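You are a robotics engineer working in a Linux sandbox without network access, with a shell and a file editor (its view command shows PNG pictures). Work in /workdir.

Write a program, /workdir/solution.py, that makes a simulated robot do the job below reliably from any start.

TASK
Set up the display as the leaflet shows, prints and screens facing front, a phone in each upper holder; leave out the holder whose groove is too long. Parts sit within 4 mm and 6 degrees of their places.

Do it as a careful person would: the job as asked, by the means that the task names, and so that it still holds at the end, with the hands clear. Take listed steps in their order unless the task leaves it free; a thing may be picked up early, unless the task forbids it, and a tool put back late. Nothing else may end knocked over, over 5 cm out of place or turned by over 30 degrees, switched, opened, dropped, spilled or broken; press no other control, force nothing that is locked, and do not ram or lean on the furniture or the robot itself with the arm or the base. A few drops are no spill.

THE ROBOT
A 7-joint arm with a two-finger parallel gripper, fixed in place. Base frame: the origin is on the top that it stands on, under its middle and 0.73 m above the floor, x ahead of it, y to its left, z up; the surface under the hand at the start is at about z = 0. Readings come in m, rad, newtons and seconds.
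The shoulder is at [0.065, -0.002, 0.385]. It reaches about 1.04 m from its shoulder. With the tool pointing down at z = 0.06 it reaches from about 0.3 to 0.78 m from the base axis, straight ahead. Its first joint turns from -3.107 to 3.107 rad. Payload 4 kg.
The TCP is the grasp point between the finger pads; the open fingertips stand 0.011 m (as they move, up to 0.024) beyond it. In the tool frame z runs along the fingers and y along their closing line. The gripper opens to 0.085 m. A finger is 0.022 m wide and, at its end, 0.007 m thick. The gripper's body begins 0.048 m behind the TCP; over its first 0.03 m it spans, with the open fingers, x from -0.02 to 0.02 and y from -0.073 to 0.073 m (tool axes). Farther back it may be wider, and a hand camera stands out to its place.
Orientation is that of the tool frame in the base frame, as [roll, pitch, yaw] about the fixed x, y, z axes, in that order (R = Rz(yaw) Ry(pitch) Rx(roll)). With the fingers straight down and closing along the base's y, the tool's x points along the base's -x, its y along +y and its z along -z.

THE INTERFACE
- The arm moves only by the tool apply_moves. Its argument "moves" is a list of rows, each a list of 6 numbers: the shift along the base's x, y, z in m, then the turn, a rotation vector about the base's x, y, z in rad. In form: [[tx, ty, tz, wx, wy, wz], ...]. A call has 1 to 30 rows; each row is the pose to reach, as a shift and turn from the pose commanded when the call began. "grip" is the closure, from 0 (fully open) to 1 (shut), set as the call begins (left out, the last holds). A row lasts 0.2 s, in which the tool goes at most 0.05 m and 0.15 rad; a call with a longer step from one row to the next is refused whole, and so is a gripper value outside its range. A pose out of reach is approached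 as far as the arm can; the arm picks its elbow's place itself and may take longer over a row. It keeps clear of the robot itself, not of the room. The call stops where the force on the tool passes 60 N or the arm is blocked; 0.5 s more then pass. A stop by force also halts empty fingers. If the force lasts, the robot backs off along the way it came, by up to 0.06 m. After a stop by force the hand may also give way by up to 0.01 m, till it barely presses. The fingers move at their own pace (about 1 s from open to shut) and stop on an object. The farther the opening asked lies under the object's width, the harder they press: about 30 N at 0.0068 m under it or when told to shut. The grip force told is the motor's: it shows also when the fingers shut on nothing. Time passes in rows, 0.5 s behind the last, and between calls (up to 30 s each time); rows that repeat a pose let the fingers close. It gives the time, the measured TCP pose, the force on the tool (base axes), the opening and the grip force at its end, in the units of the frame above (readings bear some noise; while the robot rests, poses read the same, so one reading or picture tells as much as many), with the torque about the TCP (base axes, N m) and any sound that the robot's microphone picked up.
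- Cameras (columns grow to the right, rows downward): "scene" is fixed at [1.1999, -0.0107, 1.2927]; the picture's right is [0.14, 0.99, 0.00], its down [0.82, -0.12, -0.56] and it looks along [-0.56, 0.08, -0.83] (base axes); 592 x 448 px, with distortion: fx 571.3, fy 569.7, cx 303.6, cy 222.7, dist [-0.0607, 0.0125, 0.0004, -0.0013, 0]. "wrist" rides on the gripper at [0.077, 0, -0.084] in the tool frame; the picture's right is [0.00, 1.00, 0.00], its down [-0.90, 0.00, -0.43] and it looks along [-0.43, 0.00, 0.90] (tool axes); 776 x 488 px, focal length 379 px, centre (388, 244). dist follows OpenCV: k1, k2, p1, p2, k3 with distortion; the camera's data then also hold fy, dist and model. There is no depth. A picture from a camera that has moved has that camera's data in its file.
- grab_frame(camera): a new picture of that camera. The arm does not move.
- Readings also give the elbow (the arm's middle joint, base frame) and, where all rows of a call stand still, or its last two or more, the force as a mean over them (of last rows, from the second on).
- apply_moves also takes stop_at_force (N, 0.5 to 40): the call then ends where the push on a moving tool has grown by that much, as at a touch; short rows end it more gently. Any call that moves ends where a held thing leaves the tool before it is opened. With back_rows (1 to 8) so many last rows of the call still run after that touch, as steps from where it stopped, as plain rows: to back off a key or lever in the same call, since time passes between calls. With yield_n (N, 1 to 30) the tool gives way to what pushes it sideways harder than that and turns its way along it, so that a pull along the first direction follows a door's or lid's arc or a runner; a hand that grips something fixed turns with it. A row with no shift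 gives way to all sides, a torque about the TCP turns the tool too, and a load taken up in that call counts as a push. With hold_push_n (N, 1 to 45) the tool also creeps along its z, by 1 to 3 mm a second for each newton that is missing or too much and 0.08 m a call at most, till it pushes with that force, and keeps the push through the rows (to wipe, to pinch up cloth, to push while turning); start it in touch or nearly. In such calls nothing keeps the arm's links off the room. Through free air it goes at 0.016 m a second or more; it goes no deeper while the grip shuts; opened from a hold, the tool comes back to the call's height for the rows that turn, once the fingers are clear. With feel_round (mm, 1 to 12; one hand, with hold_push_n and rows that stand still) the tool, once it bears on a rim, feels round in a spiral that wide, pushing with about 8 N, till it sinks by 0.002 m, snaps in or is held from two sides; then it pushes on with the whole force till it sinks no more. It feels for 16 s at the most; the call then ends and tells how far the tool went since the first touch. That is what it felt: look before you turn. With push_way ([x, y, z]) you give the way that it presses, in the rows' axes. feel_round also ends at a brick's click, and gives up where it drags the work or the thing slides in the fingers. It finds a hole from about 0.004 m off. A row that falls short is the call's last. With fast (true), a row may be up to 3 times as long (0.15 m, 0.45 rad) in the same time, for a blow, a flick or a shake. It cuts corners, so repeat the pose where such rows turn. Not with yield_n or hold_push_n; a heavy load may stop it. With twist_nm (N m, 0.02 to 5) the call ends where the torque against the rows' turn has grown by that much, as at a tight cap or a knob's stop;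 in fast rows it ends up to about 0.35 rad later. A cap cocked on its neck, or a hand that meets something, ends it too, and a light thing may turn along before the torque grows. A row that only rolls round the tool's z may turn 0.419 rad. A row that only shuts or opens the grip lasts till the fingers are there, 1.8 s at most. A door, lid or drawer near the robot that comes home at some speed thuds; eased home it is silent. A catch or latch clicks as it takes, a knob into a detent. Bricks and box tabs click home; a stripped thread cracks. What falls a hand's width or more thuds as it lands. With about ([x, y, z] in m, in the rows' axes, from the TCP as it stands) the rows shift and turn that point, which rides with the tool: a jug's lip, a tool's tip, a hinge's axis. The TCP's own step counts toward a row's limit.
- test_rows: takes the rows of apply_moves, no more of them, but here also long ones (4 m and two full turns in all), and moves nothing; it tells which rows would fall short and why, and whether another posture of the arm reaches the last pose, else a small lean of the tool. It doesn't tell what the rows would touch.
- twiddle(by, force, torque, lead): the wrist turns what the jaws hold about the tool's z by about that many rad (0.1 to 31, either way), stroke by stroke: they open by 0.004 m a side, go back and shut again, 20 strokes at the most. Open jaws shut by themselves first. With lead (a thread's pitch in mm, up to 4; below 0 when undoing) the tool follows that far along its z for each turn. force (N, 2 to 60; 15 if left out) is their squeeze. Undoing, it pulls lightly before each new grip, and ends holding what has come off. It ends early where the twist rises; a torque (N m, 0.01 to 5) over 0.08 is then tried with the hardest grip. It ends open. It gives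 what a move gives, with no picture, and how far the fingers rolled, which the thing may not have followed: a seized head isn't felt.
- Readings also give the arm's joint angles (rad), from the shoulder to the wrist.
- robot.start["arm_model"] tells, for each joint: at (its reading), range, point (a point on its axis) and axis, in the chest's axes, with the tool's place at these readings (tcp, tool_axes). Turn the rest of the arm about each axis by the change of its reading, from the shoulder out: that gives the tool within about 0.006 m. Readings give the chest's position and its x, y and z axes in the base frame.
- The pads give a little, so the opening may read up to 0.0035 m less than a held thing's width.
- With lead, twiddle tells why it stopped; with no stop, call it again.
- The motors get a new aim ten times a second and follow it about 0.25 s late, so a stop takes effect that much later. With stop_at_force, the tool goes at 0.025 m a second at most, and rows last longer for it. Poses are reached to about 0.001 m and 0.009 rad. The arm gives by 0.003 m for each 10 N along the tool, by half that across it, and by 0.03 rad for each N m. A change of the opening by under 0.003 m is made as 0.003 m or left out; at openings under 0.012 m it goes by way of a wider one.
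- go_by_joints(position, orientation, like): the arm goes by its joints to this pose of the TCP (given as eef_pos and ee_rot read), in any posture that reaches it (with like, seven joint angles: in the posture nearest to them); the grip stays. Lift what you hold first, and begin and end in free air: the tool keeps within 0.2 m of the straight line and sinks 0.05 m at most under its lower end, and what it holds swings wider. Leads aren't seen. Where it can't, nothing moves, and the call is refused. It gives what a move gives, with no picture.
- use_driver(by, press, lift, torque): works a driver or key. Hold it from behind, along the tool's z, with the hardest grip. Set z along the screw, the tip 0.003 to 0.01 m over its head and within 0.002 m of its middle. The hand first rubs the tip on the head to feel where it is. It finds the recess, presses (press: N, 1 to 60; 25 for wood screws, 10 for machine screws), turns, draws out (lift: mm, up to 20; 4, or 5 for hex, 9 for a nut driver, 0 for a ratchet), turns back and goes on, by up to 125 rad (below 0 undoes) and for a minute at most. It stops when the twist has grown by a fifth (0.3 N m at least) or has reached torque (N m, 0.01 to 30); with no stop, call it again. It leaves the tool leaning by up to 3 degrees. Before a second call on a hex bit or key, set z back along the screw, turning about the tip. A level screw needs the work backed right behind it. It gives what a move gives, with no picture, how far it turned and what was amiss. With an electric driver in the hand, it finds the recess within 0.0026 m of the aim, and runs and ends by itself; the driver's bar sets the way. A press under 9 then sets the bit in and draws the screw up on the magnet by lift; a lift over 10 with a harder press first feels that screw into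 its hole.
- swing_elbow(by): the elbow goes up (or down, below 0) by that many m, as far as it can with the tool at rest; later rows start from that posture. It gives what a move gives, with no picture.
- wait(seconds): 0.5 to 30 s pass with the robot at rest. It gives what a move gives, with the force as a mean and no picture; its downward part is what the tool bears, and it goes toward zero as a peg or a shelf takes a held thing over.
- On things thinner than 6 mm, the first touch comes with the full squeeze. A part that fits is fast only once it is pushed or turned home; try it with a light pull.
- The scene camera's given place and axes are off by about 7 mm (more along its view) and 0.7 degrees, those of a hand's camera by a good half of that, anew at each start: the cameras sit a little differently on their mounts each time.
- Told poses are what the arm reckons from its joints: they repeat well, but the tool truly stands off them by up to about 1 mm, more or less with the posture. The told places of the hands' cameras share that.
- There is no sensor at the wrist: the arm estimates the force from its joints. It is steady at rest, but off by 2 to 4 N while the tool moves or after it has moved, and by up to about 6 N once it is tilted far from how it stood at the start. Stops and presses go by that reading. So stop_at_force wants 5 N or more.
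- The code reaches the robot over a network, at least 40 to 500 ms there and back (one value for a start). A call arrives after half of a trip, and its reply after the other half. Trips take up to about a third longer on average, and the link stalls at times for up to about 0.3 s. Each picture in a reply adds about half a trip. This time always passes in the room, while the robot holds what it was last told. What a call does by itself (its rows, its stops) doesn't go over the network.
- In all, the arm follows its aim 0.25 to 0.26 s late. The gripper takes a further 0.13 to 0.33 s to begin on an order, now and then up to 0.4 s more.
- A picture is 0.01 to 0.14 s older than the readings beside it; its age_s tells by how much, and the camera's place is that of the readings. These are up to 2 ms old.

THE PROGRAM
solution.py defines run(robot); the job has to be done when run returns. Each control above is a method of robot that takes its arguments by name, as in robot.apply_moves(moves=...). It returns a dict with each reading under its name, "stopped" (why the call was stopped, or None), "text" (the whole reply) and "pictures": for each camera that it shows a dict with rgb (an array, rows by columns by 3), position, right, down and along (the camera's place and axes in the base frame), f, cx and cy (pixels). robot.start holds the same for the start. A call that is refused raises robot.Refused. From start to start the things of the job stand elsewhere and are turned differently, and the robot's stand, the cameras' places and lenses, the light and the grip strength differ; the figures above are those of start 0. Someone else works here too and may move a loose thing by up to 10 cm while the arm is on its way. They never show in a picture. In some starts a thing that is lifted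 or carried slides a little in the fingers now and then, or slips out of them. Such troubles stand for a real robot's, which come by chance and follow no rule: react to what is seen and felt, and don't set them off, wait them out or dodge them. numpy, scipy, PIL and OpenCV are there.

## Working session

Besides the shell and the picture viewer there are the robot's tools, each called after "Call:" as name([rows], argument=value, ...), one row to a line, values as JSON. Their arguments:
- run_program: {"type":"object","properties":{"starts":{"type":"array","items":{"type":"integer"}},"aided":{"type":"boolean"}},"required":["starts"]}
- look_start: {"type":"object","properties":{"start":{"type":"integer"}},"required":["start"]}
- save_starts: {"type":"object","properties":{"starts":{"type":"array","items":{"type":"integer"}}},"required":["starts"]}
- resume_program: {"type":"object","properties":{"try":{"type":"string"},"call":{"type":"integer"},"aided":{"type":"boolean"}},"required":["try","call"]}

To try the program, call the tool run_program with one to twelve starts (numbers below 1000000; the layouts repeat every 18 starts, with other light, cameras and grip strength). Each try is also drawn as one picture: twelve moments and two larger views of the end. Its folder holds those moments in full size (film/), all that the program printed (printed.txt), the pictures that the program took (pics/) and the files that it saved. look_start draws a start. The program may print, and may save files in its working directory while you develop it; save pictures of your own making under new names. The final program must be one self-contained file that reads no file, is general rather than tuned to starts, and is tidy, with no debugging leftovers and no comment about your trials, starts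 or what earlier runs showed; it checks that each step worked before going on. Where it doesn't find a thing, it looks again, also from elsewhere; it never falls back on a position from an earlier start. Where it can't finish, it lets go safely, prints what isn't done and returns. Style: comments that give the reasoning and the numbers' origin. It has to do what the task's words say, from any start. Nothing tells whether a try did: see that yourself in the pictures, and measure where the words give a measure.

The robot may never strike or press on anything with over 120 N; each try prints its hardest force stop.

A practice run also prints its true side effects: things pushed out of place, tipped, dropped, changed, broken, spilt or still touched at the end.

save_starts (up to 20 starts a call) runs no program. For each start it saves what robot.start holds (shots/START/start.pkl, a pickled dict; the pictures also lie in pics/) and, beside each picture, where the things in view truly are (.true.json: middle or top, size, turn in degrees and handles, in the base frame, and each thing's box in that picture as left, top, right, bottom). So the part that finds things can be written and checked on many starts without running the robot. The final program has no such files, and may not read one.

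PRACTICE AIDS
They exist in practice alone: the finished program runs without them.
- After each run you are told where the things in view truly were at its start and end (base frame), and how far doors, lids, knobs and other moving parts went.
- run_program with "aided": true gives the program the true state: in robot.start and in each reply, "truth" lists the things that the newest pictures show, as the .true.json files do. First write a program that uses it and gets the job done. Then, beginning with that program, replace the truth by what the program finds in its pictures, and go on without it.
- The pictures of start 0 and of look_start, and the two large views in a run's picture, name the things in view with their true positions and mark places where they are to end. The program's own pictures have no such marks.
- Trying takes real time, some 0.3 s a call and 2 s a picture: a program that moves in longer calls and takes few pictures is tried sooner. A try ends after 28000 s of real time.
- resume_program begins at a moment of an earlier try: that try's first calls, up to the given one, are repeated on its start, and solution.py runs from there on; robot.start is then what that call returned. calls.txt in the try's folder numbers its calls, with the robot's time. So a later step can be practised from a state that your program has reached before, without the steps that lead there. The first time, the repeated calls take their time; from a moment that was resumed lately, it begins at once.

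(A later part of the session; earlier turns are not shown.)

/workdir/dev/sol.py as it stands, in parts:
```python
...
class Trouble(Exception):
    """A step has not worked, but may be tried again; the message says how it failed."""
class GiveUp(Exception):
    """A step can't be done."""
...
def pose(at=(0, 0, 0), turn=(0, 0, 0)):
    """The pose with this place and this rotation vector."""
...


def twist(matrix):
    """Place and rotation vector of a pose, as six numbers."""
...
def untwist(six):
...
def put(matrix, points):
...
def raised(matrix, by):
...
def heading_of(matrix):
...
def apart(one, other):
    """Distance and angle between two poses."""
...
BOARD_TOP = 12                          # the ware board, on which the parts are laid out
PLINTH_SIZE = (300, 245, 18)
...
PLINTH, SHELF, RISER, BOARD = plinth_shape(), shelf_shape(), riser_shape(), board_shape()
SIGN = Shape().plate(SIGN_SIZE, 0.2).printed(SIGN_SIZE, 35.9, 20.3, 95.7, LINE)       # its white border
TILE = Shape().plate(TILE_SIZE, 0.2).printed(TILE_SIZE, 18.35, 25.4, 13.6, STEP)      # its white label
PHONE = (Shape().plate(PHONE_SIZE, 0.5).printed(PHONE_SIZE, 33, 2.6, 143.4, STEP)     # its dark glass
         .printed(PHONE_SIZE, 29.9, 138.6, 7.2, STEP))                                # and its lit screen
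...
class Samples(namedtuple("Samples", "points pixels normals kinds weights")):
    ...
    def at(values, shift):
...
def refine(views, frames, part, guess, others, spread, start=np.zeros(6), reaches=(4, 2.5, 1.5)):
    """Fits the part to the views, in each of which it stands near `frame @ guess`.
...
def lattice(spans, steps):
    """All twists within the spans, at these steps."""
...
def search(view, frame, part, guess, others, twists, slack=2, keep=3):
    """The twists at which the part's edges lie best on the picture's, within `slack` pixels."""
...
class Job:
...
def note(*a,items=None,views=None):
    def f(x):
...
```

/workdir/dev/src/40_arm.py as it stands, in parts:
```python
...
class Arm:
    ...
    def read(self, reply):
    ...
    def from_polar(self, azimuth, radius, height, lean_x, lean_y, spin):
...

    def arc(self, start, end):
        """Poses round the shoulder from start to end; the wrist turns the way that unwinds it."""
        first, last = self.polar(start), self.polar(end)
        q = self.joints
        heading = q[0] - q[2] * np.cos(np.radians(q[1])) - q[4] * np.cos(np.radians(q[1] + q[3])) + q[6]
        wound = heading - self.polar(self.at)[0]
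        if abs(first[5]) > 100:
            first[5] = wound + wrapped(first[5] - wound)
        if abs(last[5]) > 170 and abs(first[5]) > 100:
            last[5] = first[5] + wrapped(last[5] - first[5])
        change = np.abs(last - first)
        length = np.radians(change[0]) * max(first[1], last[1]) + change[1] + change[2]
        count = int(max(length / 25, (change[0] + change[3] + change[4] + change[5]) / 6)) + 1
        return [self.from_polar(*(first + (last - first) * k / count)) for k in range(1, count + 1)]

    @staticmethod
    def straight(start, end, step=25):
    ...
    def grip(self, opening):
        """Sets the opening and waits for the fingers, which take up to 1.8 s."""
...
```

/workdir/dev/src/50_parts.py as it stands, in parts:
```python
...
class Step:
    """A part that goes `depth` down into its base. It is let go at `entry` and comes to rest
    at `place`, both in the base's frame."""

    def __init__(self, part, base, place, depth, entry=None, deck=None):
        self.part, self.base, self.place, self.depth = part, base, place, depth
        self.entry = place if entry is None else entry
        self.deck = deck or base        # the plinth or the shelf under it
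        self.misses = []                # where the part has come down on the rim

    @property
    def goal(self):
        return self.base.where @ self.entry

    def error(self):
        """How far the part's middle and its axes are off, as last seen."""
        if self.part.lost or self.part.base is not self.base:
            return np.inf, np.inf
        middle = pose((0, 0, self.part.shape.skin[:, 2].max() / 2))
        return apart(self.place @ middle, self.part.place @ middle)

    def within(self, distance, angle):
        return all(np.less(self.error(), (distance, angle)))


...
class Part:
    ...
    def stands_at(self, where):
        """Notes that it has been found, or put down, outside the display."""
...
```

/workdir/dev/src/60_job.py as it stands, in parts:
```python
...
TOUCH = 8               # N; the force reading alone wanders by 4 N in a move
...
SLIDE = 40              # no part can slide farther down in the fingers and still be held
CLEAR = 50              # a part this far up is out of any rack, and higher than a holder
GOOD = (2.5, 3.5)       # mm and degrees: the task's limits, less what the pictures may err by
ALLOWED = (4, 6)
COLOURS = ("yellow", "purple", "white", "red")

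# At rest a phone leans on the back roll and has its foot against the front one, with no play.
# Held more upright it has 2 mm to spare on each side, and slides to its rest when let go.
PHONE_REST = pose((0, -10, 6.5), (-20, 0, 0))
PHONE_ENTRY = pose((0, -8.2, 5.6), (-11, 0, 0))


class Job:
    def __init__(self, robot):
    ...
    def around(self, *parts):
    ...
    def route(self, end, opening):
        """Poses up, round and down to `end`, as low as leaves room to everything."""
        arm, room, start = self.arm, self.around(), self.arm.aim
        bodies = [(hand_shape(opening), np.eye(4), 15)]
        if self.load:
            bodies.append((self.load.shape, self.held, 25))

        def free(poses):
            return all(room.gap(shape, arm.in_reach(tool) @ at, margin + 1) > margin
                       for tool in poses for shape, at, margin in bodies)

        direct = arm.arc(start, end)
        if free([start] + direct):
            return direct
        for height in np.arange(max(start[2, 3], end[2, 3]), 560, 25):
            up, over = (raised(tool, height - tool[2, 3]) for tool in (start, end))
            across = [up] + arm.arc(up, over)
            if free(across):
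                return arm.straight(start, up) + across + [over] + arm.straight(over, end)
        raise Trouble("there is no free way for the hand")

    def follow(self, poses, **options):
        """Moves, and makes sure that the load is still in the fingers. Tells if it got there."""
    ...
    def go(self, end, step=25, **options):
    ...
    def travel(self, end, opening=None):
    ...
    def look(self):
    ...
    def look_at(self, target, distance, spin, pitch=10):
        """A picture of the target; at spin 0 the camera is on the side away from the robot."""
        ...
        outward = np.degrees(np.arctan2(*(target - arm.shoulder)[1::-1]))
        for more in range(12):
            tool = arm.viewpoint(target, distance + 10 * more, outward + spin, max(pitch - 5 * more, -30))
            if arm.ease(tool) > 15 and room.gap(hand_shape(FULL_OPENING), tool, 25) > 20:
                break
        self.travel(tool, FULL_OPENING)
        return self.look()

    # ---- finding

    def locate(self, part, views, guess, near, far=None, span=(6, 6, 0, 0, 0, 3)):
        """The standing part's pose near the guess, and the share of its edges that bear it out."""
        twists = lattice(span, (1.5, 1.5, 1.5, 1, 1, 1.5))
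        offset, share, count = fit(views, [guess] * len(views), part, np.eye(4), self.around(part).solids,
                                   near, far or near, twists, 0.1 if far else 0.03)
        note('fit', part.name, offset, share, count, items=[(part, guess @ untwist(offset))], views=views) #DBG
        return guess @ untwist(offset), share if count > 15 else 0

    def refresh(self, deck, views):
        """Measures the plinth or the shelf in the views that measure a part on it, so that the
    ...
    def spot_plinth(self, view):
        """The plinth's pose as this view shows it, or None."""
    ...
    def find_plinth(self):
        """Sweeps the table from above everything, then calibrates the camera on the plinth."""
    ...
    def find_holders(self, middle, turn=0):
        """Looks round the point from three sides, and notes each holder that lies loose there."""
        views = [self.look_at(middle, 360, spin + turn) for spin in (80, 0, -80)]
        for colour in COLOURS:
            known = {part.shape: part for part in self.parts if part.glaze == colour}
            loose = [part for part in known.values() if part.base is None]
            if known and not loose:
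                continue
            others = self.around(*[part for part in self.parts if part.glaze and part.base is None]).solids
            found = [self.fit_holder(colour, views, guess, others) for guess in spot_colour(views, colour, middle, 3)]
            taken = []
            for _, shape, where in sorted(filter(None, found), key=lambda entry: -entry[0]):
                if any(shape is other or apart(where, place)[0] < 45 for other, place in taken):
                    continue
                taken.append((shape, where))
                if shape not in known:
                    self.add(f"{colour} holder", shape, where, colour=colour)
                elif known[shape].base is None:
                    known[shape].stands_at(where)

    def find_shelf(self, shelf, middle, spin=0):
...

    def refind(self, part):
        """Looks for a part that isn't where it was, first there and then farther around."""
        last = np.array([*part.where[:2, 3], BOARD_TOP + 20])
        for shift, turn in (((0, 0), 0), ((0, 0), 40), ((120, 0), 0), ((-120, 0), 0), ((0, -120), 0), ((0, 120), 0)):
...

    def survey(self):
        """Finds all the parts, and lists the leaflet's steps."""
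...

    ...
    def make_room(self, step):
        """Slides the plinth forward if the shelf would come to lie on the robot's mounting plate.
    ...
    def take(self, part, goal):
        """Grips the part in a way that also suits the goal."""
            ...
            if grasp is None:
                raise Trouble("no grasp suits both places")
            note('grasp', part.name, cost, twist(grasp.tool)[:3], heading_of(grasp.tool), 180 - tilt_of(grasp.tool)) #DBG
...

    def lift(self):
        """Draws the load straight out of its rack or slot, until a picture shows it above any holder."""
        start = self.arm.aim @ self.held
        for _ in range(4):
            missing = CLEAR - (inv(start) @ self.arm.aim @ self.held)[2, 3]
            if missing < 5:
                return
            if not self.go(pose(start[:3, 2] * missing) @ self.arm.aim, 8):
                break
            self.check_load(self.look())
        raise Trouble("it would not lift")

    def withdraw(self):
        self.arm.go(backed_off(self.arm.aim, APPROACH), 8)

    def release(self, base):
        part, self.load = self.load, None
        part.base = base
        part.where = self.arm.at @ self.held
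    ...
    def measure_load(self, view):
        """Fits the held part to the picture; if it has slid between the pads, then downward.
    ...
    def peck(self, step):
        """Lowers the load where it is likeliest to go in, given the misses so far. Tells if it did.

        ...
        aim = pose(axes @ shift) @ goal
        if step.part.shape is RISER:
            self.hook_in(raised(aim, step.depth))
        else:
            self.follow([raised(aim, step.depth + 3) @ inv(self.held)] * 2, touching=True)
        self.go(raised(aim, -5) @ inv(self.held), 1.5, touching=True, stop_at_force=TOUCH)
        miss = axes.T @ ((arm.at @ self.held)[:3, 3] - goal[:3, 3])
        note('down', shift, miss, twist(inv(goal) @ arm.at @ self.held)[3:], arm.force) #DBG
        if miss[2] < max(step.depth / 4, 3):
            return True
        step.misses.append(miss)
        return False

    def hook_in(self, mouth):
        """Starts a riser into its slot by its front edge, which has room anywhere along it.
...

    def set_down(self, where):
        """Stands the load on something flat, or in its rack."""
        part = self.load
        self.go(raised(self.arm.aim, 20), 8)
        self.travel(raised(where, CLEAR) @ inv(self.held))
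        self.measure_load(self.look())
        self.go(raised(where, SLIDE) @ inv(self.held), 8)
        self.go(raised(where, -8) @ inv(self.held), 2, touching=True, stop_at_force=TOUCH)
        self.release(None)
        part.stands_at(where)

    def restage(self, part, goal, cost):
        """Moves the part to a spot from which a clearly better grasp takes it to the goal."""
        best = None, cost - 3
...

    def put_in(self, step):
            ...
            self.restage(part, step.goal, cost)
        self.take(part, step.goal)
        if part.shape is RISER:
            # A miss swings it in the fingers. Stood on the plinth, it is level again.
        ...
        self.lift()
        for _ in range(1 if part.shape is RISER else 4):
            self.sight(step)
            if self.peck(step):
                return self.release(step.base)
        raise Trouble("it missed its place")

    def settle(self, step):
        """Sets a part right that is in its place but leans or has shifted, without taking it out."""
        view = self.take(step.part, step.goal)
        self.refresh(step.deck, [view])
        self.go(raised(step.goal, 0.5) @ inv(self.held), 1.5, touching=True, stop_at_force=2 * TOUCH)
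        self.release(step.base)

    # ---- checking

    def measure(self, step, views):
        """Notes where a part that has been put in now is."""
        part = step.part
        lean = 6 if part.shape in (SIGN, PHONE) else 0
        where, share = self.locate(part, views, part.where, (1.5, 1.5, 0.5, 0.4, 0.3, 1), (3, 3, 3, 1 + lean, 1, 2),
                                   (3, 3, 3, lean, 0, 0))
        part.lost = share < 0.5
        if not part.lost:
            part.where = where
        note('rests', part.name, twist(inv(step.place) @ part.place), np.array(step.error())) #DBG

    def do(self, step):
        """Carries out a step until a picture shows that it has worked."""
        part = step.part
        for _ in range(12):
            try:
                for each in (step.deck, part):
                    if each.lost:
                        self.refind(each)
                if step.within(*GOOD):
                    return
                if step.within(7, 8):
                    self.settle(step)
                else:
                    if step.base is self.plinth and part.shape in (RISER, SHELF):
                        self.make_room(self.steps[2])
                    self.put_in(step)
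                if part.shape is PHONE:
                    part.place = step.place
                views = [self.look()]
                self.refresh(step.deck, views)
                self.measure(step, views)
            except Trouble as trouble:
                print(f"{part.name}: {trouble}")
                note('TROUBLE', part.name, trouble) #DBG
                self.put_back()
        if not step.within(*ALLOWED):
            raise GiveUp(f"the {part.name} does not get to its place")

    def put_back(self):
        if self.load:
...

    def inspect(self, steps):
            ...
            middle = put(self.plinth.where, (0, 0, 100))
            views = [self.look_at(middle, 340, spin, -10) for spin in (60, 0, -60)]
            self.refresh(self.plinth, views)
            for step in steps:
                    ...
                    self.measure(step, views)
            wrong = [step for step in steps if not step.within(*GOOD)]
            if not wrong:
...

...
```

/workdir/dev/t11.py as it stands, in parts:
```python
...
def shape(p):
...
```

```bash
cd /workdir/dev; for s in 12 22 27 35; do python3 events.py 026_start$s | grep -v dummy | cut -c1-170; done; python3 - <<'EOF'
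def sub(f,a,b):
    s=open(f).read(); assert s.count(a)==1,(f,a,s.count(a)); open(f,'w').write(s.replace(a,b))
J='src/60_job.py'; A='src/40_arm.py'; P='src/50_parts.py'
sub(A,'''    def arc(self, start, end):
        """Poses round the shoulder from start to end; the wrist turns the way that unwinds it."""
''','''    def arc(self, start, end, bulge=0):
        """Poses round the shoulder from start to end; the wrist turns the way that unwinds it."""
''')
sub(A,'''+ change[1] + change[2]
''','''+ change[1] + change[2] + np.pi * bulge
''')
sub(A,'''        return [self.from_polar(*(first + (last - first) * k / count)) for k in range(1, count + 1)]
''','''        return [self.from_polar(*(first + (last - first) * share + (0, bulge * np.sin(np.pi * share), 0, 0, 0, 0)))
                for share in np.arange(1, count + 1) / count]
''')
sub(J,'''        for height in np.arange(max(start[2, 3], end[2, 3]), 560, 25):
            up, over = (raised(tool, height - tool[2, 3]) for tool in (start, end))
            across = [up] + arm.arc(up, over)
''','''        for height, bulge in product(np.arange(max(start[2, 3], end[2, 3]), 560, 25), (0, 80)):
            up, over = (raised(tool, height - tool[2, 3]) for tool in (start, end))
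            across = [up] + arm.arc(up, over, bulge)
''')
sub(J,'''        raise Trouble("there is no free way for the hand")''','''        raise GiveUp("there is no free way for the hand")''')
sub(J,'''                raise Trouble("no grasp suits both places")''','''                raise GiveUp(f"no grasp takes the {part.name} to its place")''')
sub(J,'''GOOD = (2.5, 3.5)       # mm and degrees: the task's limits, less what the pictures may err by
ALLOWED = (4, 6)
''','''ALLOWED = (4, 6)        # mm and degrees: the task's limits
SAFE = (3.2, 4.5)       # those, less what the pictures may err by
GOOD = (2, 3.5)         # what is aimed at, to leave room for later nudges
''')
sub(J,'''# At rest a phone leans on the back roll and has its foot against the front one, with no play.
# Held more upright it has 2 mm to spare on each side, and slides to its rest when let go.
PHONE_REST = pose((0, -10, 6.5), (-20, 0, 0))
PHONE_ENTRY = pose((0, -8.2, 5.6), (-11, 0, 0))
''','''# At rest a phone leans on the back roll and has its foot against the front one, with no play.
# So it goes in more upright, with 2 mm to spare on each side. It is let go only when it is
# nearly at rest, for a longer fall rocks the holder.
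PHONE_ENTRY = pose((0, -6.8, 5.6), (-11, 0, 0))
PHONE_RELEASE = pose((0, -8, 6.2), (-17, 0, 0))
PHONE_REST = pose((0, -9.6, 6.1), (-20.7, 0, 0))
''')
sub(P,'''It is let go at `entry` and comes to rest
    at `place`, both in the base's frame."""''','''It is lowered to `entry` and comes to rest
    at `place`, both in the base's frame."""''')
sub(J,'''        self.go(raised(aim, -5) @ inv(self.held), 1.5, touching=True, stop_at_force=TOUCH)
        miss = axes.T @ ((arm.at @ self.held)[:3, 3] - goal[:3, 3])
        note('down', shift, miss, twist(inv(goal) @ arm.at @ self.held)[3:], arm.force) #DBG
        if miss[2] < max(step.depth / 4, 3):
            return True
        step.misses.append(miss)
''','''        for _ in range(2):              # the force reading may end a move with no touch
            self.go(raised(aim, -5) @ inv(self.held), 1.5, touching=True, stop_at_force=TOUCH)
            miss = axes.T @ ((arm.at @ self.held)[:3, 3] - goal[:3, 3])
            note('down', shift, miss, twist(inv(goal) @ arm.at @ self.held)[3:], arm.force) #DBG
            if miss[2] < 3:
                return True
        step.misses.append(miss)
''')
sub(J,'''        self.take(part, step.goal)
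        if part.shape is RISER:''','''        self.take(part, step.base.where @ (PHONE_RELEASE if part.shape is PHONE else step.place))
        if part.shape is RISER:''')
sub(J,'''            if self.peck(step):
                return self.release(step.base)
''','''            if self.peck(step):
                if part.shape is PHONE:
                    standing = self.arm.at @ self.held
                    leaning = step.base.where @ PHONE_RELEASE
                    self.go(raised(leaning, standing[2, 3] - step.goal[2, 3]) @ inv(self.held), 2, touching=True)
                return self.release(step.base)
''')
sub(J,'''        """Sets a part right that is in its place but leans or has shifted, without taking it out."""
        view = self.take(step.part, step.goal)
        self.refresh(step.deck, [view])
        self.go(raised(step.goal, 0.5) @ inv(self.held), 1.5, touching=True, stop_at_force=2 * TOUCH)
        self.release(step.base)
''','''        """Sets a part right that is in its place but leans or has shifted, without taking it out.
        A holder with a phone in it is drawn along by the phone."""
        part = next((other for other in self.parts if other.shape is PHONE and other.base is step.part), step.part)
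        self.refresh(step.deck, [self.take(part, part.where)])
        shift = step.goal @ inv(step.part.where)
        self.go(raised(shift @ part.where, 0.5) @ inv(self.held), 1.5, touching=True, stop_at_force=2 * TOUCH)
        step.part.place = step.place
        self.release(part.base)
''')
s=open(J).read(); a=s.index('    def measure(self, step, views):'); b=s.index('    def put_back(self):')
s=s[:a]+'''    def measure(self, step, views):
        """Notes where a part that has been put in now is: flat in its place, unless it shows otherwise."""
        part = step.part
        lean = 0 if part.glaze or part.shape in (RISER, SHELF) else 6
        where, share = self.locate(part, views, step.base.where @ step.place, (1.5, 1.5, 0.1, 0.05 + lean / 6, 0.05, 1),
                                   (3, 3, 3, 1 + lean, 1, 2), (6, 6, 3, lean, 0, 3))
        part.lost = share < 0.5
        if not part.lost:
            part.where = where
        note('rests', part.name, twist(inv(step.place) @ part.place), np.array(step.error())) #DBG

    def attempt(self, step):
        """Puts the part in or sets it right, and looks at the outcome."""
        part = step.part
        if step.within(7, 8) and part.shape is not PHONE:
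            self.settle(step)
        else:
            if part.shape in (RISER, SHELF):
                self.make_room(self.steps[2])
            self.put_in(step)
        views = [self.look()]
        self.refresh(step.deck, views)
        self.measure(step, views)

    def do(self, step):
        """Carries out a step until a picture shows that it has worked."""
        part, near_misses = step.part, 0
        for _ in range(12):
            try:
                for each in (step.deck, part):
                    if each.lost:
                        self.refind(each)
                # A phone finds its own rest, and other parts get two more tries for a good one.
                near_misses += step.within(*SAFE)
                if step.within(*GOOD) or near_misses > (0 if part.shape is PHONE else 2):
                    return
                self.attempt(step)
            except Trouble as trouble:
                print(f"{part.name}: {trouble}")
                note('TROUBLE', part.name, trouble) #DBG
                self.put_back()
            except GiveUp:
                if not step.within(*ALLOWED):
                    raise
                return
        if not step.within(*ALLOWED):
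            raise GiveUp(f"the {part.name} does not get to its place")

'''+s[b:]
s=s.replace("if not step.within(*GOOD)]","if not step.within(*SAFE)]")
open(J,'w').write(s)
EOF
cat > exp5.py <<'EOF'
def _run(robot):
    job=Job(robot); job.find_plinth(); job.survey()
    parts=[s.part for s in job.steps if s.part.shape in (TILE,SIGN,PHONE)]
    for rnd in range(7):
        for part in list(parts):
            try:
                w=part.where; job.take(part,w); w=part.where; t=job.arm.aim
                job.go(raised(t,50),8); job.follow(job.arm.straight(job.arm.aim,raised(t,150))+job.arm.straight(raised(t,150),pose(-60*job.board.where[:3,1])@raised(t,150)))
                job.go(raised(t,150)); job.go(raised(t,75)); job.measure_load(job.look())
                for k in range(5):
                    job.go(raised(w,40 if part.shape is not TILE else 14)@inv(job.held),8); job.go(raised(w,-4)@pose((0,(0,.6,-.6,1.2,-1.2)[k],0))@inv(job.held),2,touching=True,stop_at_force=8)
                    if (job.arm.at@job.held)[2,3]-w[2,3]<3: break
                job.release(job.board); part.where=w
            except Trouble as e:
                job.arm.grip(85); job.arm.go(raised(job.arm.aim,80)); job.look(); parts.remove(part); job.load=None
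                print(rnd,part.name,e,CALLS[0]())
EOF
python3 build.py hook.py exp5.py
```

```text
== 026_start12 535
  28 MOVED display plinth [295. 189.  21.] 135.0 0 -> [312. 206.  21.] 135.0 0 hand at 73 80
  41 IN HAND display riser [ 0.1 -0.2  3.6] w 12.1 z 111.0 tilt 0 0
  480 MOVED purple phone holder [201. 217. 125.] 46.0 0 -> [200. 216. 126.] 46.0 3 hand at 115 113
  481 MOVED purple phone holder [200. 216. 126.] 46.0 3 -> [201. 216. 125.] 46.0 0 hand at 113 114
== 026_start22 376
== 026_start27 548
  343 MOVED purple phone holder [218. -39. 125.] 0.0 0 -> [221. -39. 125.] 0.0 0 hand at 112 114
  344 MOVED purple phone holder [221. -39. 125.] 0.0 0 -> [220. -39. 126.] 0.0 4 hand at 114 114
  345 MOVED purple phone holder [220. -39. 126.] 0.0 4 -> [221. -39. 125.] 0.0 0 hand at 114 115
  399 MOVED purple phone holder [222. -37. 125.] 1.0 0 -> [221. -37. 126.] 1.0 3 hand at 115 114
  400 MOVED purple phone holder [221. -37. 126.] 1.0 3 -> [222. -37. 125.] 1.0 0 hand at 114 115
  449 MOVED purple phone holder [222. -37. 125.] 1.0 0 -> [221. -37. 125.] 1.0 3 hand at 115 115
  450 MOVED purple phone holder [221. -37. 125.] 1.0 3 -> [222. -37. 125.] 1.0 0 hand at 115 115
== 026_start35 670
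  361 MOVED purple phone holder [220. -40. 125.] 1.0 0 -> [219. -39. 125.] 1.0 3 hand at 115 115
  362 MOVED purple phone holder [219. -39. 125.] 1.0 3 -> [220. -39. 125.] 1.0 0 hand at 115 115
  421 MOVED purple phone holder [219. -39. 125.] 3.0 0 -> [222. -39. 125.] 3.0 0 hand at 112 116
```

Call:
run_program(starts=[12], aided=true)

```text
start 12: the program ran to its end; ended at 1386 s after 844 calls; force stops 0; side effects: none; picture: runs/027_start12/film.png
truly, at the start (base frame, m): display riser middle [0.419, -0.048, 0.057], turned 135.0 degrees; display riser middle [0.378, -0.007, 0.057], turned 135.0 degrees; display shelf middle [0.624, -0.09, 0.029], turned -130.0 degrees; green sign middle [0.467, 0.038, 0.062], turned 135.0 degrees; dummy phone middle [0.058, 0.291, 0.085], turned 135.0 degrees; yellow phone holder middle [0.159, 0.35, 0.033], turned 45.0 degrees; yellow name tile middle [0.59, 0.105, 0.027], turned 135.0 degrees; dummy phone middle [-0.023, 0.373, 0.085], turned 135.0 degrees; purple phone holder middle [0.173, 0.492, 0.033], turned 45.0 degrees; purple name tile middle [0.537, 0.158, 0.027], turned 135.0 degrees; white phone holder middle [0.237, 0.428, 0.033], turned 45.0 degrees; white name tile middle [0.548, 0.063, 0.027], turned 135.0 degrees; red phone holder middle [0.045, 0.472, 0.032], turned -37.0 degrees; red name tile middle [0.495, 0.116, 0.027], turned 135.0 degrees; display plinth middle [0.295, 0.189, 0.021], turned 135.0 degrees; display ware board middle [0.309, 0.203, 0.021], turned 135.0 degrees
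truly, at the end (base frame, m): display riser middle [0.419, -0.048, 0.057], turned 135.0 degrees; display riser middle [0.378, -0.007, 0.057], turned 135.0 degrees; display shelf middle [0.624, -0.09, 0.029], turned -130.0 degrees; green sign middle [0.467, 0.038, 0.062], turned 135.0 degrees; dummy phone middle [0.067, 0.391, 0.029], turned -53.0 degrees; yellow phone holder middle [0.159, 0.35, 0.033], turned 45.0 degrees; yellow name tile middle [0.592, 0.105, 0.027], turned 135.0 degrees; dummy phone middle [0.035, 0.438, 0.046], turned 131.0 degrees; purple phone holder middle [0.173, 0.492, 0.033], turned 45.0 degrees; purple name tile middle [0.523, 0.147, 0.02], turned 132.0 degrees; white phone holder middle [0.237, 0.428, 0.033], turned 45.0 degrees; white name tile middle [0.549, 0.064, 0.027], turned 135.0 degrees; red phone holder middle [0.034, 0.487, 0.032], turned -59.0 degrees; red name tile middle [0.497, 0.115, 0.03], turned 135.0 degrees; long yellow phone holder middle [0.107, 0.553, 0.033], turned 45.0 degrees; display plinth middle [0.295, 0.189, 0.021], turned 135.0 degrees
2 purple name tile it is not where it was 327
5 phone it is not where it was 727
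6 phone it is not where it was 844
```

```bash
cd /workdir/dev; python3 events.py 027_start12 | cut -c1-170 | head -60; grep -E "STOP|SOUND" ../runs/027_start12/notes.txt | cut -c1-150
```

```text
== 027_start12 845
  33 IN HAND green sign [ 0.  -0.6  4.8] w 79.9 z 207.0 tilt 0 0
  154 IN HAND green sign [-0.4 -0.8  6.6] w 79.9 z 206.0 tilt 0 0
  206 IN HAND purple name tile [-21.4  -2.7  13.8] w 53.3 z 20.0 tilt 0 107
  216 IN HAND white name tile [0.  0.5 3.4] w 48.1 z 173.0 tilt 0 0
  335 IN HAND white name tile [ 0.3 -0.6  4.9] w 48.1 z 171.0 tilt 0 0
  389 IN HAND dummy phone [-0.4 -1.5 21.4] w 70.7 z 114.0 tilt 0 1
  406 IN HAND green sign [ 0.4  1.1 21.5] w 79.9 z 91.0 tilt 0 0
  525 IN HAND green sign [-0.7 -0.2 22.7] w 79.9 z 89.0 tilt 0 0
  579 IN HAND white name tile [-2.5 -1.2  6.9] w 53.3 z 27.0 tilt 0 0
  606 IN HAND dummy phone [ 0.4 -0.8 20.1] w 70.7 z 115.0 tilt 0 0
  626 MOVED dummy phone [-23. 372.  85.] 135.0 0 -> [ 69. 385.  44.] -56.0 100 hand at 151 168
  626 IN HAND dummy phone [  -1.3 -116.    21.4] w 76.3 z 85.0 tilt 2 0
  627 MOVED dummy phone [ 69. 385.  44.] -56.0 100 -> [ 66. 391.  29.] -53.0 99 hand at 168 183
  627 MOVED red phone holder [ 45. 472.  32.] -37.0 0 -> [ 34. 487.  32.] -59.0 0 hand at 236 248
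  636 IN HAND dummy phone [ 0.5 -0.1  6.4] w 70.7 z 228.0 tilt 0 0
  654 IN HAND green sign [-0.4 -0.4  6.1] w 79.9 z 206.0 tilt 0 1
  672 IN HAND yellow name tile [-0.5 -0.1  4.6] w 48.1 z 173.0 tilt 0 0
  740 IN HAND dummy phone [ 0.8 -0.4  6. ] w 70.7 z 85.0 tilt 0 1
  754 IN HAND dummy phone [89.1 -5.2 58.8] w 76.3 z 46.0 tilt 2 93
  835 IN HAND red name tile [-0.7 -0.7  4. ] w 53.3 z 30.0 tilt 1 9
```

```bash
cd /workdir/dev; python3 - <<'EOF'
def sub(f,a,b):
    s=open(f).read(); assert s.count(a)==1,(f,a,s.count(a)); open(f,'w').write(s.replace(a,b))
def between(f,a,b,new):
    s=open(f).read(); i=s.index(a); j=s.index(b,i); open(f,'w').write(s[:i]+new+s[j:])
J='src/60_job.py'; A='src/40_arm.py'; P='src/50_parts.py'
between(J,'    def lift(self):','    def withdraw(self):','''    def lift(self):
        """Draws the load straight out of its rack or slot. One that slides far on the way is
        poorly held, so it is put back to be gripped anew."""
        part, start = self.load, self.arm.aim @ self.held
        out = pose(start[:3, 2] * CLEAR) @ start
        self.go(out @ inv(self.held), 8)
        seen = self.measure_load(self.look())
        if seen and apart(out, self.arm.at @ self.held)[0] < 12:
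            return
        self.go(raised(start, -5) @ inv(self.held), 2, touching=True, stop_at_force=TOUCH)
        if seen and apart(start, self.arm.at @ self.held)[0] > 4:       # on the rack's rim it would topple
            self.go(out @ inv(self.held), 8)
            return
        self.release(part.base)
        part.where = start
        raise Trouble("it slid in the fingers")

''')
between(J,'    def set_down(self, where):','    def restage(self','''    def set_down(self, where):
        """Stands the load on something flat, or in its rack."""
        part, step = self.load, Step(self.load, self.board, inv(self.board.where) @ where, SLIDE)
        self.go(raised(self.arm.aim, 20), 8)
        self.travel(raised(where, CLEAR) @ inv(self.held))
        if self.measure_load(self.look()):
            any(self.peck(step) for _ in range(10))
        else:
            self.go(raised(where, -5) @ inv(self.held), 2, touching=True, stop_at_force=TOUCH)
        self.release(None)
        part.stands_at(where)

''')
sub(J,'''        if step.part.shape is RISER:
            self.hook_in(''','''        if step.part.shape is RISER and step.base is self.plinth:
            self.hook_in(''')
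sub(J,'''        for _ in range(1 if part.shape is RISER else 4):''','''        for _ in range(1 if part.shape is RISER else 8):''')
between(J,'    def refind(self, part):','    def survey(self):','''    def find_plate(self, part, middle, turn):
        """Looks round the point from three sides for a plate that stands upright, any way round."""
        views, others = self.look_round(middle, 330, turn), self.around(part)
        twists, found = lattice((90, 90, 0, 0, 0, 0), (3,) * 6), []
        for height, heading in product((BOARD_TOP, BOARD_TOP + PLINTH_SIZE[2]), range(0, 360, 10)):
            guess = pose((*middle[:2], height), (0, 0, heading))
            for start in search(views[1], guess, part, np.eye(4), [], twists):
                where = guess @ untwist(start)
                if not any(other is not part and apart(other.where, where)[0] < 20 for other in self.parts):
                    offset, share, count = refine(views, [where] * 3, part, np.eye(4), others.solids, (4, 4, 0.2, 0.5, 0.3, 5))
                    found.append((share * (count > 100), where @ untwist(offset)))
        share, where = max(found, key=lambda entry: entry[0], default=(0, None))
        note('plate', part.name, share, where is not None and twist(inv(self.board.where) @ where), np.sort([f[0] for f in found])[-6:]) #DBG
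        if share > 0.7:
            part.stands_at(where)

    def refind(self, part):
        """Looks for a part that isn't where it was, first there and then farther around."""
        middle = put(part.where, part.shape.skin.mean(0))
        if part.shape not in (PLINTH, SHELF):
            views, lean = self.look_round(middle, 330), 0 if part.glaze or part.shape is RISER else 10
            for guess in (part.where, part.home):
                where, share = self.locate(part, views, guess, (3, 3, 0.2, 0.3, 0.3, 2), (8, 8, 2, 1 + lean, 1, 5),
                                           (9, 9, 0, lean, 0, 6))
                if share > 0.6:
                    part.where, part.lost = where, False
                    return
        for shift, turn in (((0, 0), 0), ((0, 0), 40), ((120, 0), 0), ((-120, 0), 0), ((0, -120), 0), ((0, 120), 0)):
            point = np.r_[middle[:2], BOARD_TOP + 20] + self.board.where[:3, :2] @ shift
            if part.glaze:
                self.find_holders(point, turn)
            elif part.shape is SHELF:
                self.find_shelf(part, point, turn)
            elif part.shape is not PLINTH:
                self.find_plate(part, point, turn)
            elif (where := self.spot_plinth(self.look_at(point, 400, turn))) is not None:
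                part.stands_at(pose((*where[:2, 3], BOARD_TOP), (0, 0, heading_of(where))))
            if not part.lost:
                return
        raise GiveUp(f"the {part.name} is not to be found")

''')
sub(J,'''    # ---- finding
''','''    def look_round(self, target, distance, turn=0, spread=80, pitch=10):
        return [self.look_at(target, distance, spin + turn, pitch) for spin in (spread, 0, -spread)]

    # ---- finding
''')
sub(J,'''        views = [self.look_at(middle, 360, spin + turn) for spin in (80, 0, -80)]
''','''        views = self.look_round(middle, 360, turn)
''')
sub(J,'''            views = [self.look_at(middle, 340, spin, -10) for spin in (60, 0, -60)]
''','''            views = self.look_round(middle, 340, spread=60, pitch=-10)
''')
sub(J,'''            loose = [part for part in known.values() if part.base is None]
            if known and not loose:
                continue
            others = self.around(*[part for part in self.parts if part.glaze and part.base is None]).solids
''','''            if known and not any(part in loose for part in known.values()):
                continue
''')
sub(J,'''        for colour in COLOURS:
            known = {part.shape''','''        loose = [part for part in self.parts if part.glaze and (part.base is None or part.lost)]
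        others = self.around(*loose).solids
        for colour in COLOURS:
            known = {part.shape''')
sub(J,'''                elif known[shape].base is None:''','''                elif known[shape] in loose:''')
sub(J,'''        if not part.lost:
            part.where = where
        note('rests\'''','''        if not part.lost:
            part.base = step.base
            part.where = where
        note('rests\'''')
sub(J,'''        step.part.place = step.place
''','''        step.part.base, step.part.place = step.base, step.place
''')
sub(P,'''        if self.part.lost or self.part.base is not self.base:
            return np.inf, np.inf
        middle = pose((0, 0, self.part.shape.skin[:, 2].max() / 2))
        return apart(self.place @ middle, self.part.place @ middle)
''','''        if self.part.lost:
            return np.inf, np.inf
        middle = pose((0, 0, self.part.shape.skin[:, 2].max() / 2))
        return apart(self.base.where @ self.place @ middle, self.part.where @ middle)
''')
EOF
python3 build.py hook.py; python3 -c "import sol"
```

```text
(no output)
```

Call:
run_program(starts=[23,12,33,19,24,26], aided=true)

```text
start 23: the program ran to its end; ended at 779 s after 393 calls; force stops 0; side effects: none; picture: runs/028_start23/film.png
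truly, at the start (base frame, m): display riser middle [0.212, -0.28, 0.057], turned 90.0 degrees; display riser middle [0.212, -0.222, 0.057], turned 90.0 degrees; display shelf middle [0.312, -0.393, 0.029], turned 180.0 degrees; green sign middle [0.307, -0.253, 0.062], turned 90.0 degrees; dummy phone middle [0.197, 0.215, 0.085], turned 90.0 degrees; yellow phone holder middle [0.31, 0.185, 0.033], turned 0.0 degrees; yellow name tile middle [0.442, -0.293, 0.027], turned 90.0 degrees; dummy phone middle [0.197, 0.33, 0.085], turned 90.0 degrees; purple phone holder middle [0.42, 0.275, 0.033], turned 0.0 degrees; purple name tile middle [0.442, -0.218, 0.027], turned 90.0 degrees; white phone holder middle [0.42, 0.185, 0.033], turned 0.0 degrees; white name tile middle [0.382, -0.293, 0.027], turned 90.0 degrees; red phone holder middle [0.304, 0.376, 0.032], turned -92.0 degrees; red name tile middle [0.382, -0.218, 0.027], turned 90.0 degrees; display plinth middle [0.292, -0.025, 0.021], turned 90.0 degrees; display ware board middle [0.312, -0.025, 0.021], turned 90.0 degrees
truly, at the end (base frame, m): display riser middle [0.229, -0.16, 0.061], turned 90.0 degrees; display shelf middle [0.23, -0.025, 0.112], turned 90.0 degrees; green sign middle [0.23, -0.024, 0.165], turned 90.0 degrees; dummy phone middle [0.203, -0.112, 0.179], turned 91.0 degrees; yellow phone holder middle [0.218, -0.111, 0.125], turned 0.0 degrees; yellow name tile middle [0.276, -0.11, 0.114], turned 90.0 degrees; dummy phone middle [0.202, 0.061, 0.179], turned 90.0 degrees; purple phone holder middle [0.218, 0.062, 0.125], turned 0.0 degrees; purple name tile middle [0.277, 0.06, 0.114], turned 90.0 degrees; white phone holder middle [0.344, -0.085, 0.048], turned 0.0 degrees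; white name tile middle [0.401, -0.085, 0.037], turned 90.0 degrees; red phone holder middle [0.343, 0.035, 0.047], turned 0.0 degrees; red name tile middle [0.401, 0.035, 0.037], turned 90.0 degrees; display plinth middle [0.292, -0.025, 0.021], turned 90.0 degrees; display ware board middle [0.312, -0.025, 0.021], turned 90.0 degrees
shelf: the plinth is not where it was
shelf: the plinth is not where it was
The display is set up.

start 12: the program ran to its end; ended at 642 s after 347 calls; force stops 0; side effects: none; picture: runs/028_start12/film.png
truly, at the start (base frame, m): display riser middle [0.419, -0.048, 0.057], turned 135.0 degrees; display riser middle [0.378, -0.007, 0.057], turned 135.0 degrees; display shelf middle [0.624, -0.09, 0.029], turned -130.0 degrees; green sign middle [0.467, 0.038, 0.062], turned 135.0 degrees; dummy phone middle [0.058, 0.291, 0.085], turned 135.0 degrees; yellow phone holder middle [0.159, 0.35, 0.033], turned 45.0 degrees; yellow name tile middle [0.59, 0.105, 0.027], turned 135.0 degrees; dummy phone middle [-0.023, 0.373, 0.085], turned 135.0 degrees; purple phone holder middle [0.173, 0.492, 0.033], turned 45.0 degrees; purple name tile middle [0.537, 0.158, 0.027], turned 135.0 degrees; white phone holder middle [0.237, 0.428, 0.033], turned 45.0 degrees; white name tile middle [0.548, 0.063, 0.027], turned 135.0 degrees; red phone holder middle [0.045, 0.472, 0.032], turned -37.0 degrees; red name tile middle [0.495, 0.116, 0.027], turned 135.0 degrees; display plinth middle [0.295, 0.189, 0.021], turned 135.0 degrees; display ware board middle [0.309, 0.203, 0.021], turned 135.0 degrees
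truly, at the end (base frame, m): display riser middle [0.362, 0.065, 0.061], turned 135.0 degrees; display riser middle [0.172, 0.257, 0.061], turned 135.0 degrees; display shelf middle [0.268, 0.161, 0.112], turned 135.0 degrees; green sign middle [0.268, 0.161, 0.165], turned 135.0 degrees; dummy phone middle [0.31, 0.08, 0.179], turned 135.0 degrees; yellow phone holder middle [0.32, 0.09, 0.125], turned 44.0 degrees; yellow name tile middle [0.36, 0.133, 0.114], turned 134.0 degrees; dummy phone middle [0.188, 0.203, 0.179], turned 134.0 degrees; purple phone holder middle [0.199, 0.214, 0.125], turned 44.0 degrees; purple name tile middle [0.241, 0.254, 0.114], turned 135.0 degrees; white phone holder middle [0.39, 0.199, 0.048], turned 44.0 degrees; white name tile middle [0.431, 0.239, 0.037], turned 135.0 degrees; red phone holder middle [0.306, 0.283, 0.047], turned 45.0 degrees; red name tile middle [0.347, 0.324, 0.037], turned 135.0 degrees; display plinth middle [0.312, 0.205, 0.021], turned 135.0 degrees; display ware board middle [0.309, 0.203, 0.021], turned 135.0 degrees
The display is set up.

start 33: the program ran to its end; ended at 181 s after 84 calls; force stops 0; side effects: none; picture: runs/028_start33/film.png
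truly, at the start (base frame, m): display riser middle [0.212, -0.28, 0.057], turned 90.0 degrees; display riser middle [0.212, -0.222, 0.057], turned 90.0 degrees; display shelf middle [0.362, -0.472, 0.028], turned -180.0 degrees; green sign middle [0.307, -0.253, 0.062], turned 90.0 degrees; dummy phone middle [0.197, 0.215, 0.085], turned 90.0 degrees; yellow phone holder middle [0.297, 0.199, 0.033], turned -119.0 degrees; yellow name tile middle [0.442, -0.293, 0.027], turned 90.0 degrees; dummy phone middle [0.197, 0.33, 0.085], turned 90.0 degrees; purple phone holder middle [0.42, 0.275, 0.033], turned 0.0 degrees; purple name tile middle [0.442, -0.218, 0.027], turned 90.0 degrees; white phone holder middle [0.42, 0.185, 0.033], turned 0.0 degrees; white name tile middle [0.382, -0.293, 0.027], turned 90.0 degrees; red phone holder middle [0.31, 0.365, 0.032], turned 0.0 degrees; red name tile middle [0.382, -0.218, 0.027], turned 90.0 degrees; long yellow phone holder middle [0.417, 0.365, 0.033], turned 0.0 degrees; display plinth middle [0.292, -0.025, 0.021], turned 90.0 degrees
truly, at the end (base frame, m): display riser middle [0.228, -0.16, 0.062], turned 90.0 degrees; display riser middle [0.228, 0.11, 0.062], turned 90.0 degrees; display shelf middle [0.363, -0.473, 0.028], turned 180.0 degrees; green sign middle [0.307, -0.253, 0.062], turned 90.0 degrees; dummy phone middle [0.197, 0.215, 0.085], turned 90.0 degrees; yellow phone holder middle [0.297, 0.199, 0.033], turned -119.0 degrees; yellow name tile middle [0.442, -0.293, 0.027], turned 90.0 degrees; dummy phone middle [0.197, 0.33, 0.085], turned 90.0 degrees; purple phone holder middle [0.42, 0.275, 0.033], turned 0.0 degrees; purple name tile middle [0.442, -0.218, 0.027], turned 90.0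 degrees; white phone holder middle [0.42, 0.185, 0.033], turned 0.0 degrees; white name tile middle [0.382, -0.293, 0.027], turned 90.0 degrees; red phone holder middle [0.31, 0.365, 0.032], turned 0.0 degrees; red name tile middle [0.382, -0.218, 0.027], turned 90.0 degrees; display leaflet middle [-0.002, -0.397, 0.133], turned 84.0 degrees
Stopped: there is no free way for the hand
Not in place: shelf, sign, yellow holder, purple holder, white holder, red holder, yellow name tile, purple name tile, white name tile, red name tile, phone, phone.

start 19: the program ran to its end; ended at 615 s after 333 calls; force stops 0; side effects: none; picture: runs/028_start19/film.png
truly, at the start (base frame, m): display riser middle [0.383, -0.013, 0.057], turned 135.0 degrees; display riser middle [0.342, 0.028, 0.057], turned 135.0 degrees; display shelf middle [0.534, -0.022, 0.029], turned -135.0 degrees; green sign middle [0.431, 0.074, 0.062], turned 135.0 degrees; dummy phone middle [0.022, 0.327, 0.085], turned 135.0 degrees; yellow phone holder middle [0.124, 0.385, 0.033], turned 45.0 degrees; yellow name tile middle [0.555, 0.141, 0.027], turned 135.0 degrees; dummy phone middle [-0.059, 0.408, 0.085], turned 135.0 degrees; purple phone holder middle [0.138, 0.527, 0.033], turned 45.0 degrees; purple name tile middle [0.502, 0.194, 0.027], turned 135.0 degrees; white phone holder middle [0.201, 0.463, 0.033], turned 45.0 degrees; white name tile middle [0.513, 0.098, 0.027], turned 135.0 degrees; red phone holder middle [-0.004, 0.513, 0.032], turned 45.0 degrees; red name tile middle [0.46, 0.152, 0.027], turned 135.0 degrees; long yellow phone holder middle [0.072, 0.588, 0.033], turned 45.0 degrees; display plinth middle [0.259, 0.224, 0.021], turned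 135.0 degrees
truly, at the end (base frame, m): display riser middle [0.329, 0.102, 0.061], turned 135.0 degrees; display riser middle [0.137, 0.293, 0.061], turned 135.0 degrees; display shelf middle [0.234, 0.197, 0.112], turned 135.0 degrees; green sign middle [0.233, 0.197, 0.165], turned 135.0 degrees; dummy phone middle [0.276, 0.116, 0.179], turned 135.0 degrees; yellow phone holder middle [0.286, 0.127, 0.125], turned 45.0 degrees; yellow name tile middle [0.327, 0.17, 0.114], turned 135.0 degrees; dummy phone middle [0.154, 0.236, 0.179], turned 136.0 degrees; purple phone holder middle [0.164, 0.248, 0.125], turned 45.0 degrees; purple name tile middle [0.206, 0.289, 0.114], turned 135.0 degrees; white phone holder middle [0.357, 0.235, 0.048], turned 44.0 degrees; white name tile middle [0.398, 0.276, 0.037], turned 135.0 degrees; red phone holder middle [0.271, 0.32, 0.047], turned 44.0 degrees; red name tile middle [0.312, 0.361, 0.037], turned 135.0 degrees; display plinth middle [0.278, 0.242, 0.021], turned 135.0 degrees; display ware board middle [0.274, 0.239, 0.021], turned 135.0 degrees
The display is set up.

start 24: the program ran to its end; ended at 807 s after 382 calls; force stops 0; side effects: none; picture: runs/028_start24/film.png
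truly, at the start (base frame, m): display riser middle [0.454, -0.013, 0.057], turned 135.0 degrees; display riser middle [0.413, 0.028, 0.057], turned 135.0 degrees; display shelf middle [0.605, -0.022, 0.029], turned -135.0 degrees; green sign middle [0.502, 0.074, 0.062], turned 135.0 degrees; dummy phone middle [0.093, 0.327, 0.085], turned 135.0 degrees; yellow phone holder middle [0.194, 0.385, 0.033], turned 45.0 degrees; yellow name tile middle [0.626, 0.141, 0.027], turned 135.0 degrees; dummy phone middle [0.012, 0.408, 0.085], turned 135.0 degrees; purple phone holder middle [0.209, 0.527, 0.033], turned 45.0 degrees; purple name tile middle [0.573, 0.194, 0.027], turned 135.0 degrees; white phone holder middle [0.272, 0.463, 0.033], turned 45.0 degrees; white name tile middle [0.583, 0.098, 0.027], turned 135.0 degrees; red phone holder middle [0.067, 0.513, 0.032], turned 45.0 degrees; red name tile middle [0.53, 0.151, 0.027], turned 135.0 degrees; display leaflet middle [0.366, -0.252, 0.133], turned 130.0 degrees; display plinth middle [0.33, 0.224, 0.021], turned 135.0 degrees
truly, at the end (base frame, m): display riser middle [0.382, 0.084, 0.061], turned 135.0 degrees; display shelf middle [0.287, 0.18, 0.112], turned 135.0 degrees; green sign middle [0.286, 0.181, 0.165], turned 135.0 degrees; dummy phone middle [0.328, 0.1, 0.179], turned 135.0 degrees; yellow phone holder middle [0.338, 0.11, 0.125], turned 45.0 degrees; yellow name tile middle [0.379, 0.153, 0.114], turned 135.0 degrees; dummy phone middle [0.207, 0.221, 0.179], turned 135.0 degrees; purple phone holder middle [0.218, 0.232, 0.125], turned 45.0 degrees; purple name tile middle [0.259, 0.273, 0.114], turned 135.0 degrees; white phone holder middle [0.41, 0.218, 0.048], turned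 45.0 degrees; white name tile middle [0.45, 0.259, 0.037], turned 135.0 degrees; red phone holder middle [0.324, 0.303, 0.047], turned 44.0 degrees; red name tile middle [0.365, 0.344, 0.037], turned 135.0 degrees; display plinth middle [0.331, 0.224, 0.021], turned 135.0 degrees; display ware board middle [0.344, 0.238, 0.021], turned 135.0 degrees
The display is set up.

start 26: the program ran to its end; ended at 775 s after 407 calls; force stops 0; side effects: none; picture: runs/028_start26/film.png
truly, at the start (base frame, m): display riser middle [0.454, -0.013, 0.057], turned 135.0 degrees; display riser middle [0.413, 0.028, 0.057], turned 135.0 degrees; display shelf middle [0.628, -0.044, 0.029], turned 43.0 degrees; green sign middle [0.502, 0.074, 0.062], turned 135.0 degrees; dummy phone middle [0.093, 0.327, 0.085], turned 135.0 degrees; yellow phone holder middle [0.194, 0.385, 0.033], turned 45.0 degrees; yellow name tile middle [0.626, 0.141, 0.027], turned 135.0 degrees; dummy phone middle [0.012, 0.408, 0.085], turned 135.0 degrees; purple phone holder middle [0.208, 0.527, 0.033], turned 45.0 degrees; purple name tile middle [0.573, 0.194, 0.027], turned 135.0 degrees; white phone holder middle [0.272, 0.463, 0.033], turned 45.0 degrees; white name tile middle [0.583, 0.099, 0.027], turned 135.0 degrees; red phone holder middle [0.067, 0.513, 0.032], turned 45.0 degrees; red name tile middle [0.53, 0.152, 0.027], turned 135.0 degrees; display plinth middle [0.33, 0.224, 0.021], turned 135.0 degrees; display ware board middle [0.344, 0.238, 0.021], turned 135.0 degrees
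truly, at the end (base frame, m): display riser middle [0.381, 0.084, 0.061], turned 135.0 degrees; display riser middle [0.19, 0.275, 0.061], turned 135.0 degrees; display shelf middle [0.286, 0.18, 0.112], turned 135.0 degrees; green sign middle [0.286, 0.18, 0.165], turned 135.0 degrees; dummy phone middle [0.326, 0.101, 0.179], turned 135.0 degrees; yellow phone holder middle [0.338, 0.11, 0.125], turned 45.0 degrees; yellow name tile middle [0.379, 0.153, 0.114], turned 136.0 degrees; dummy phone middle [0.206, 0.217, 0.179], turned 136.0 degrees; purple phone holder middle [0.215, 0.23, 0.125], turned 46.0 degrees; purple name tile middle [0.258, 0.273, 0.114], turned 136.0 degrees; white phone holder middle [0.409, 0.218, 0.048], turned 45.0 degrees; white name tile middle [0.45, 0.258, 0.037], turned 136.0 degrees; red phone holder middle [0.325, 0.301, 0.047], turned 45.0 degrees; red name tile middle [0.364, 0.344, 0.037], turned 135.0 degrees; display plinth middle [0.33, 0.224, 0.021], turned 135.0 degrees; display ware board middle [0.344, 0.238, 0.021], turned 135.0 degrees
The display is set up.
```

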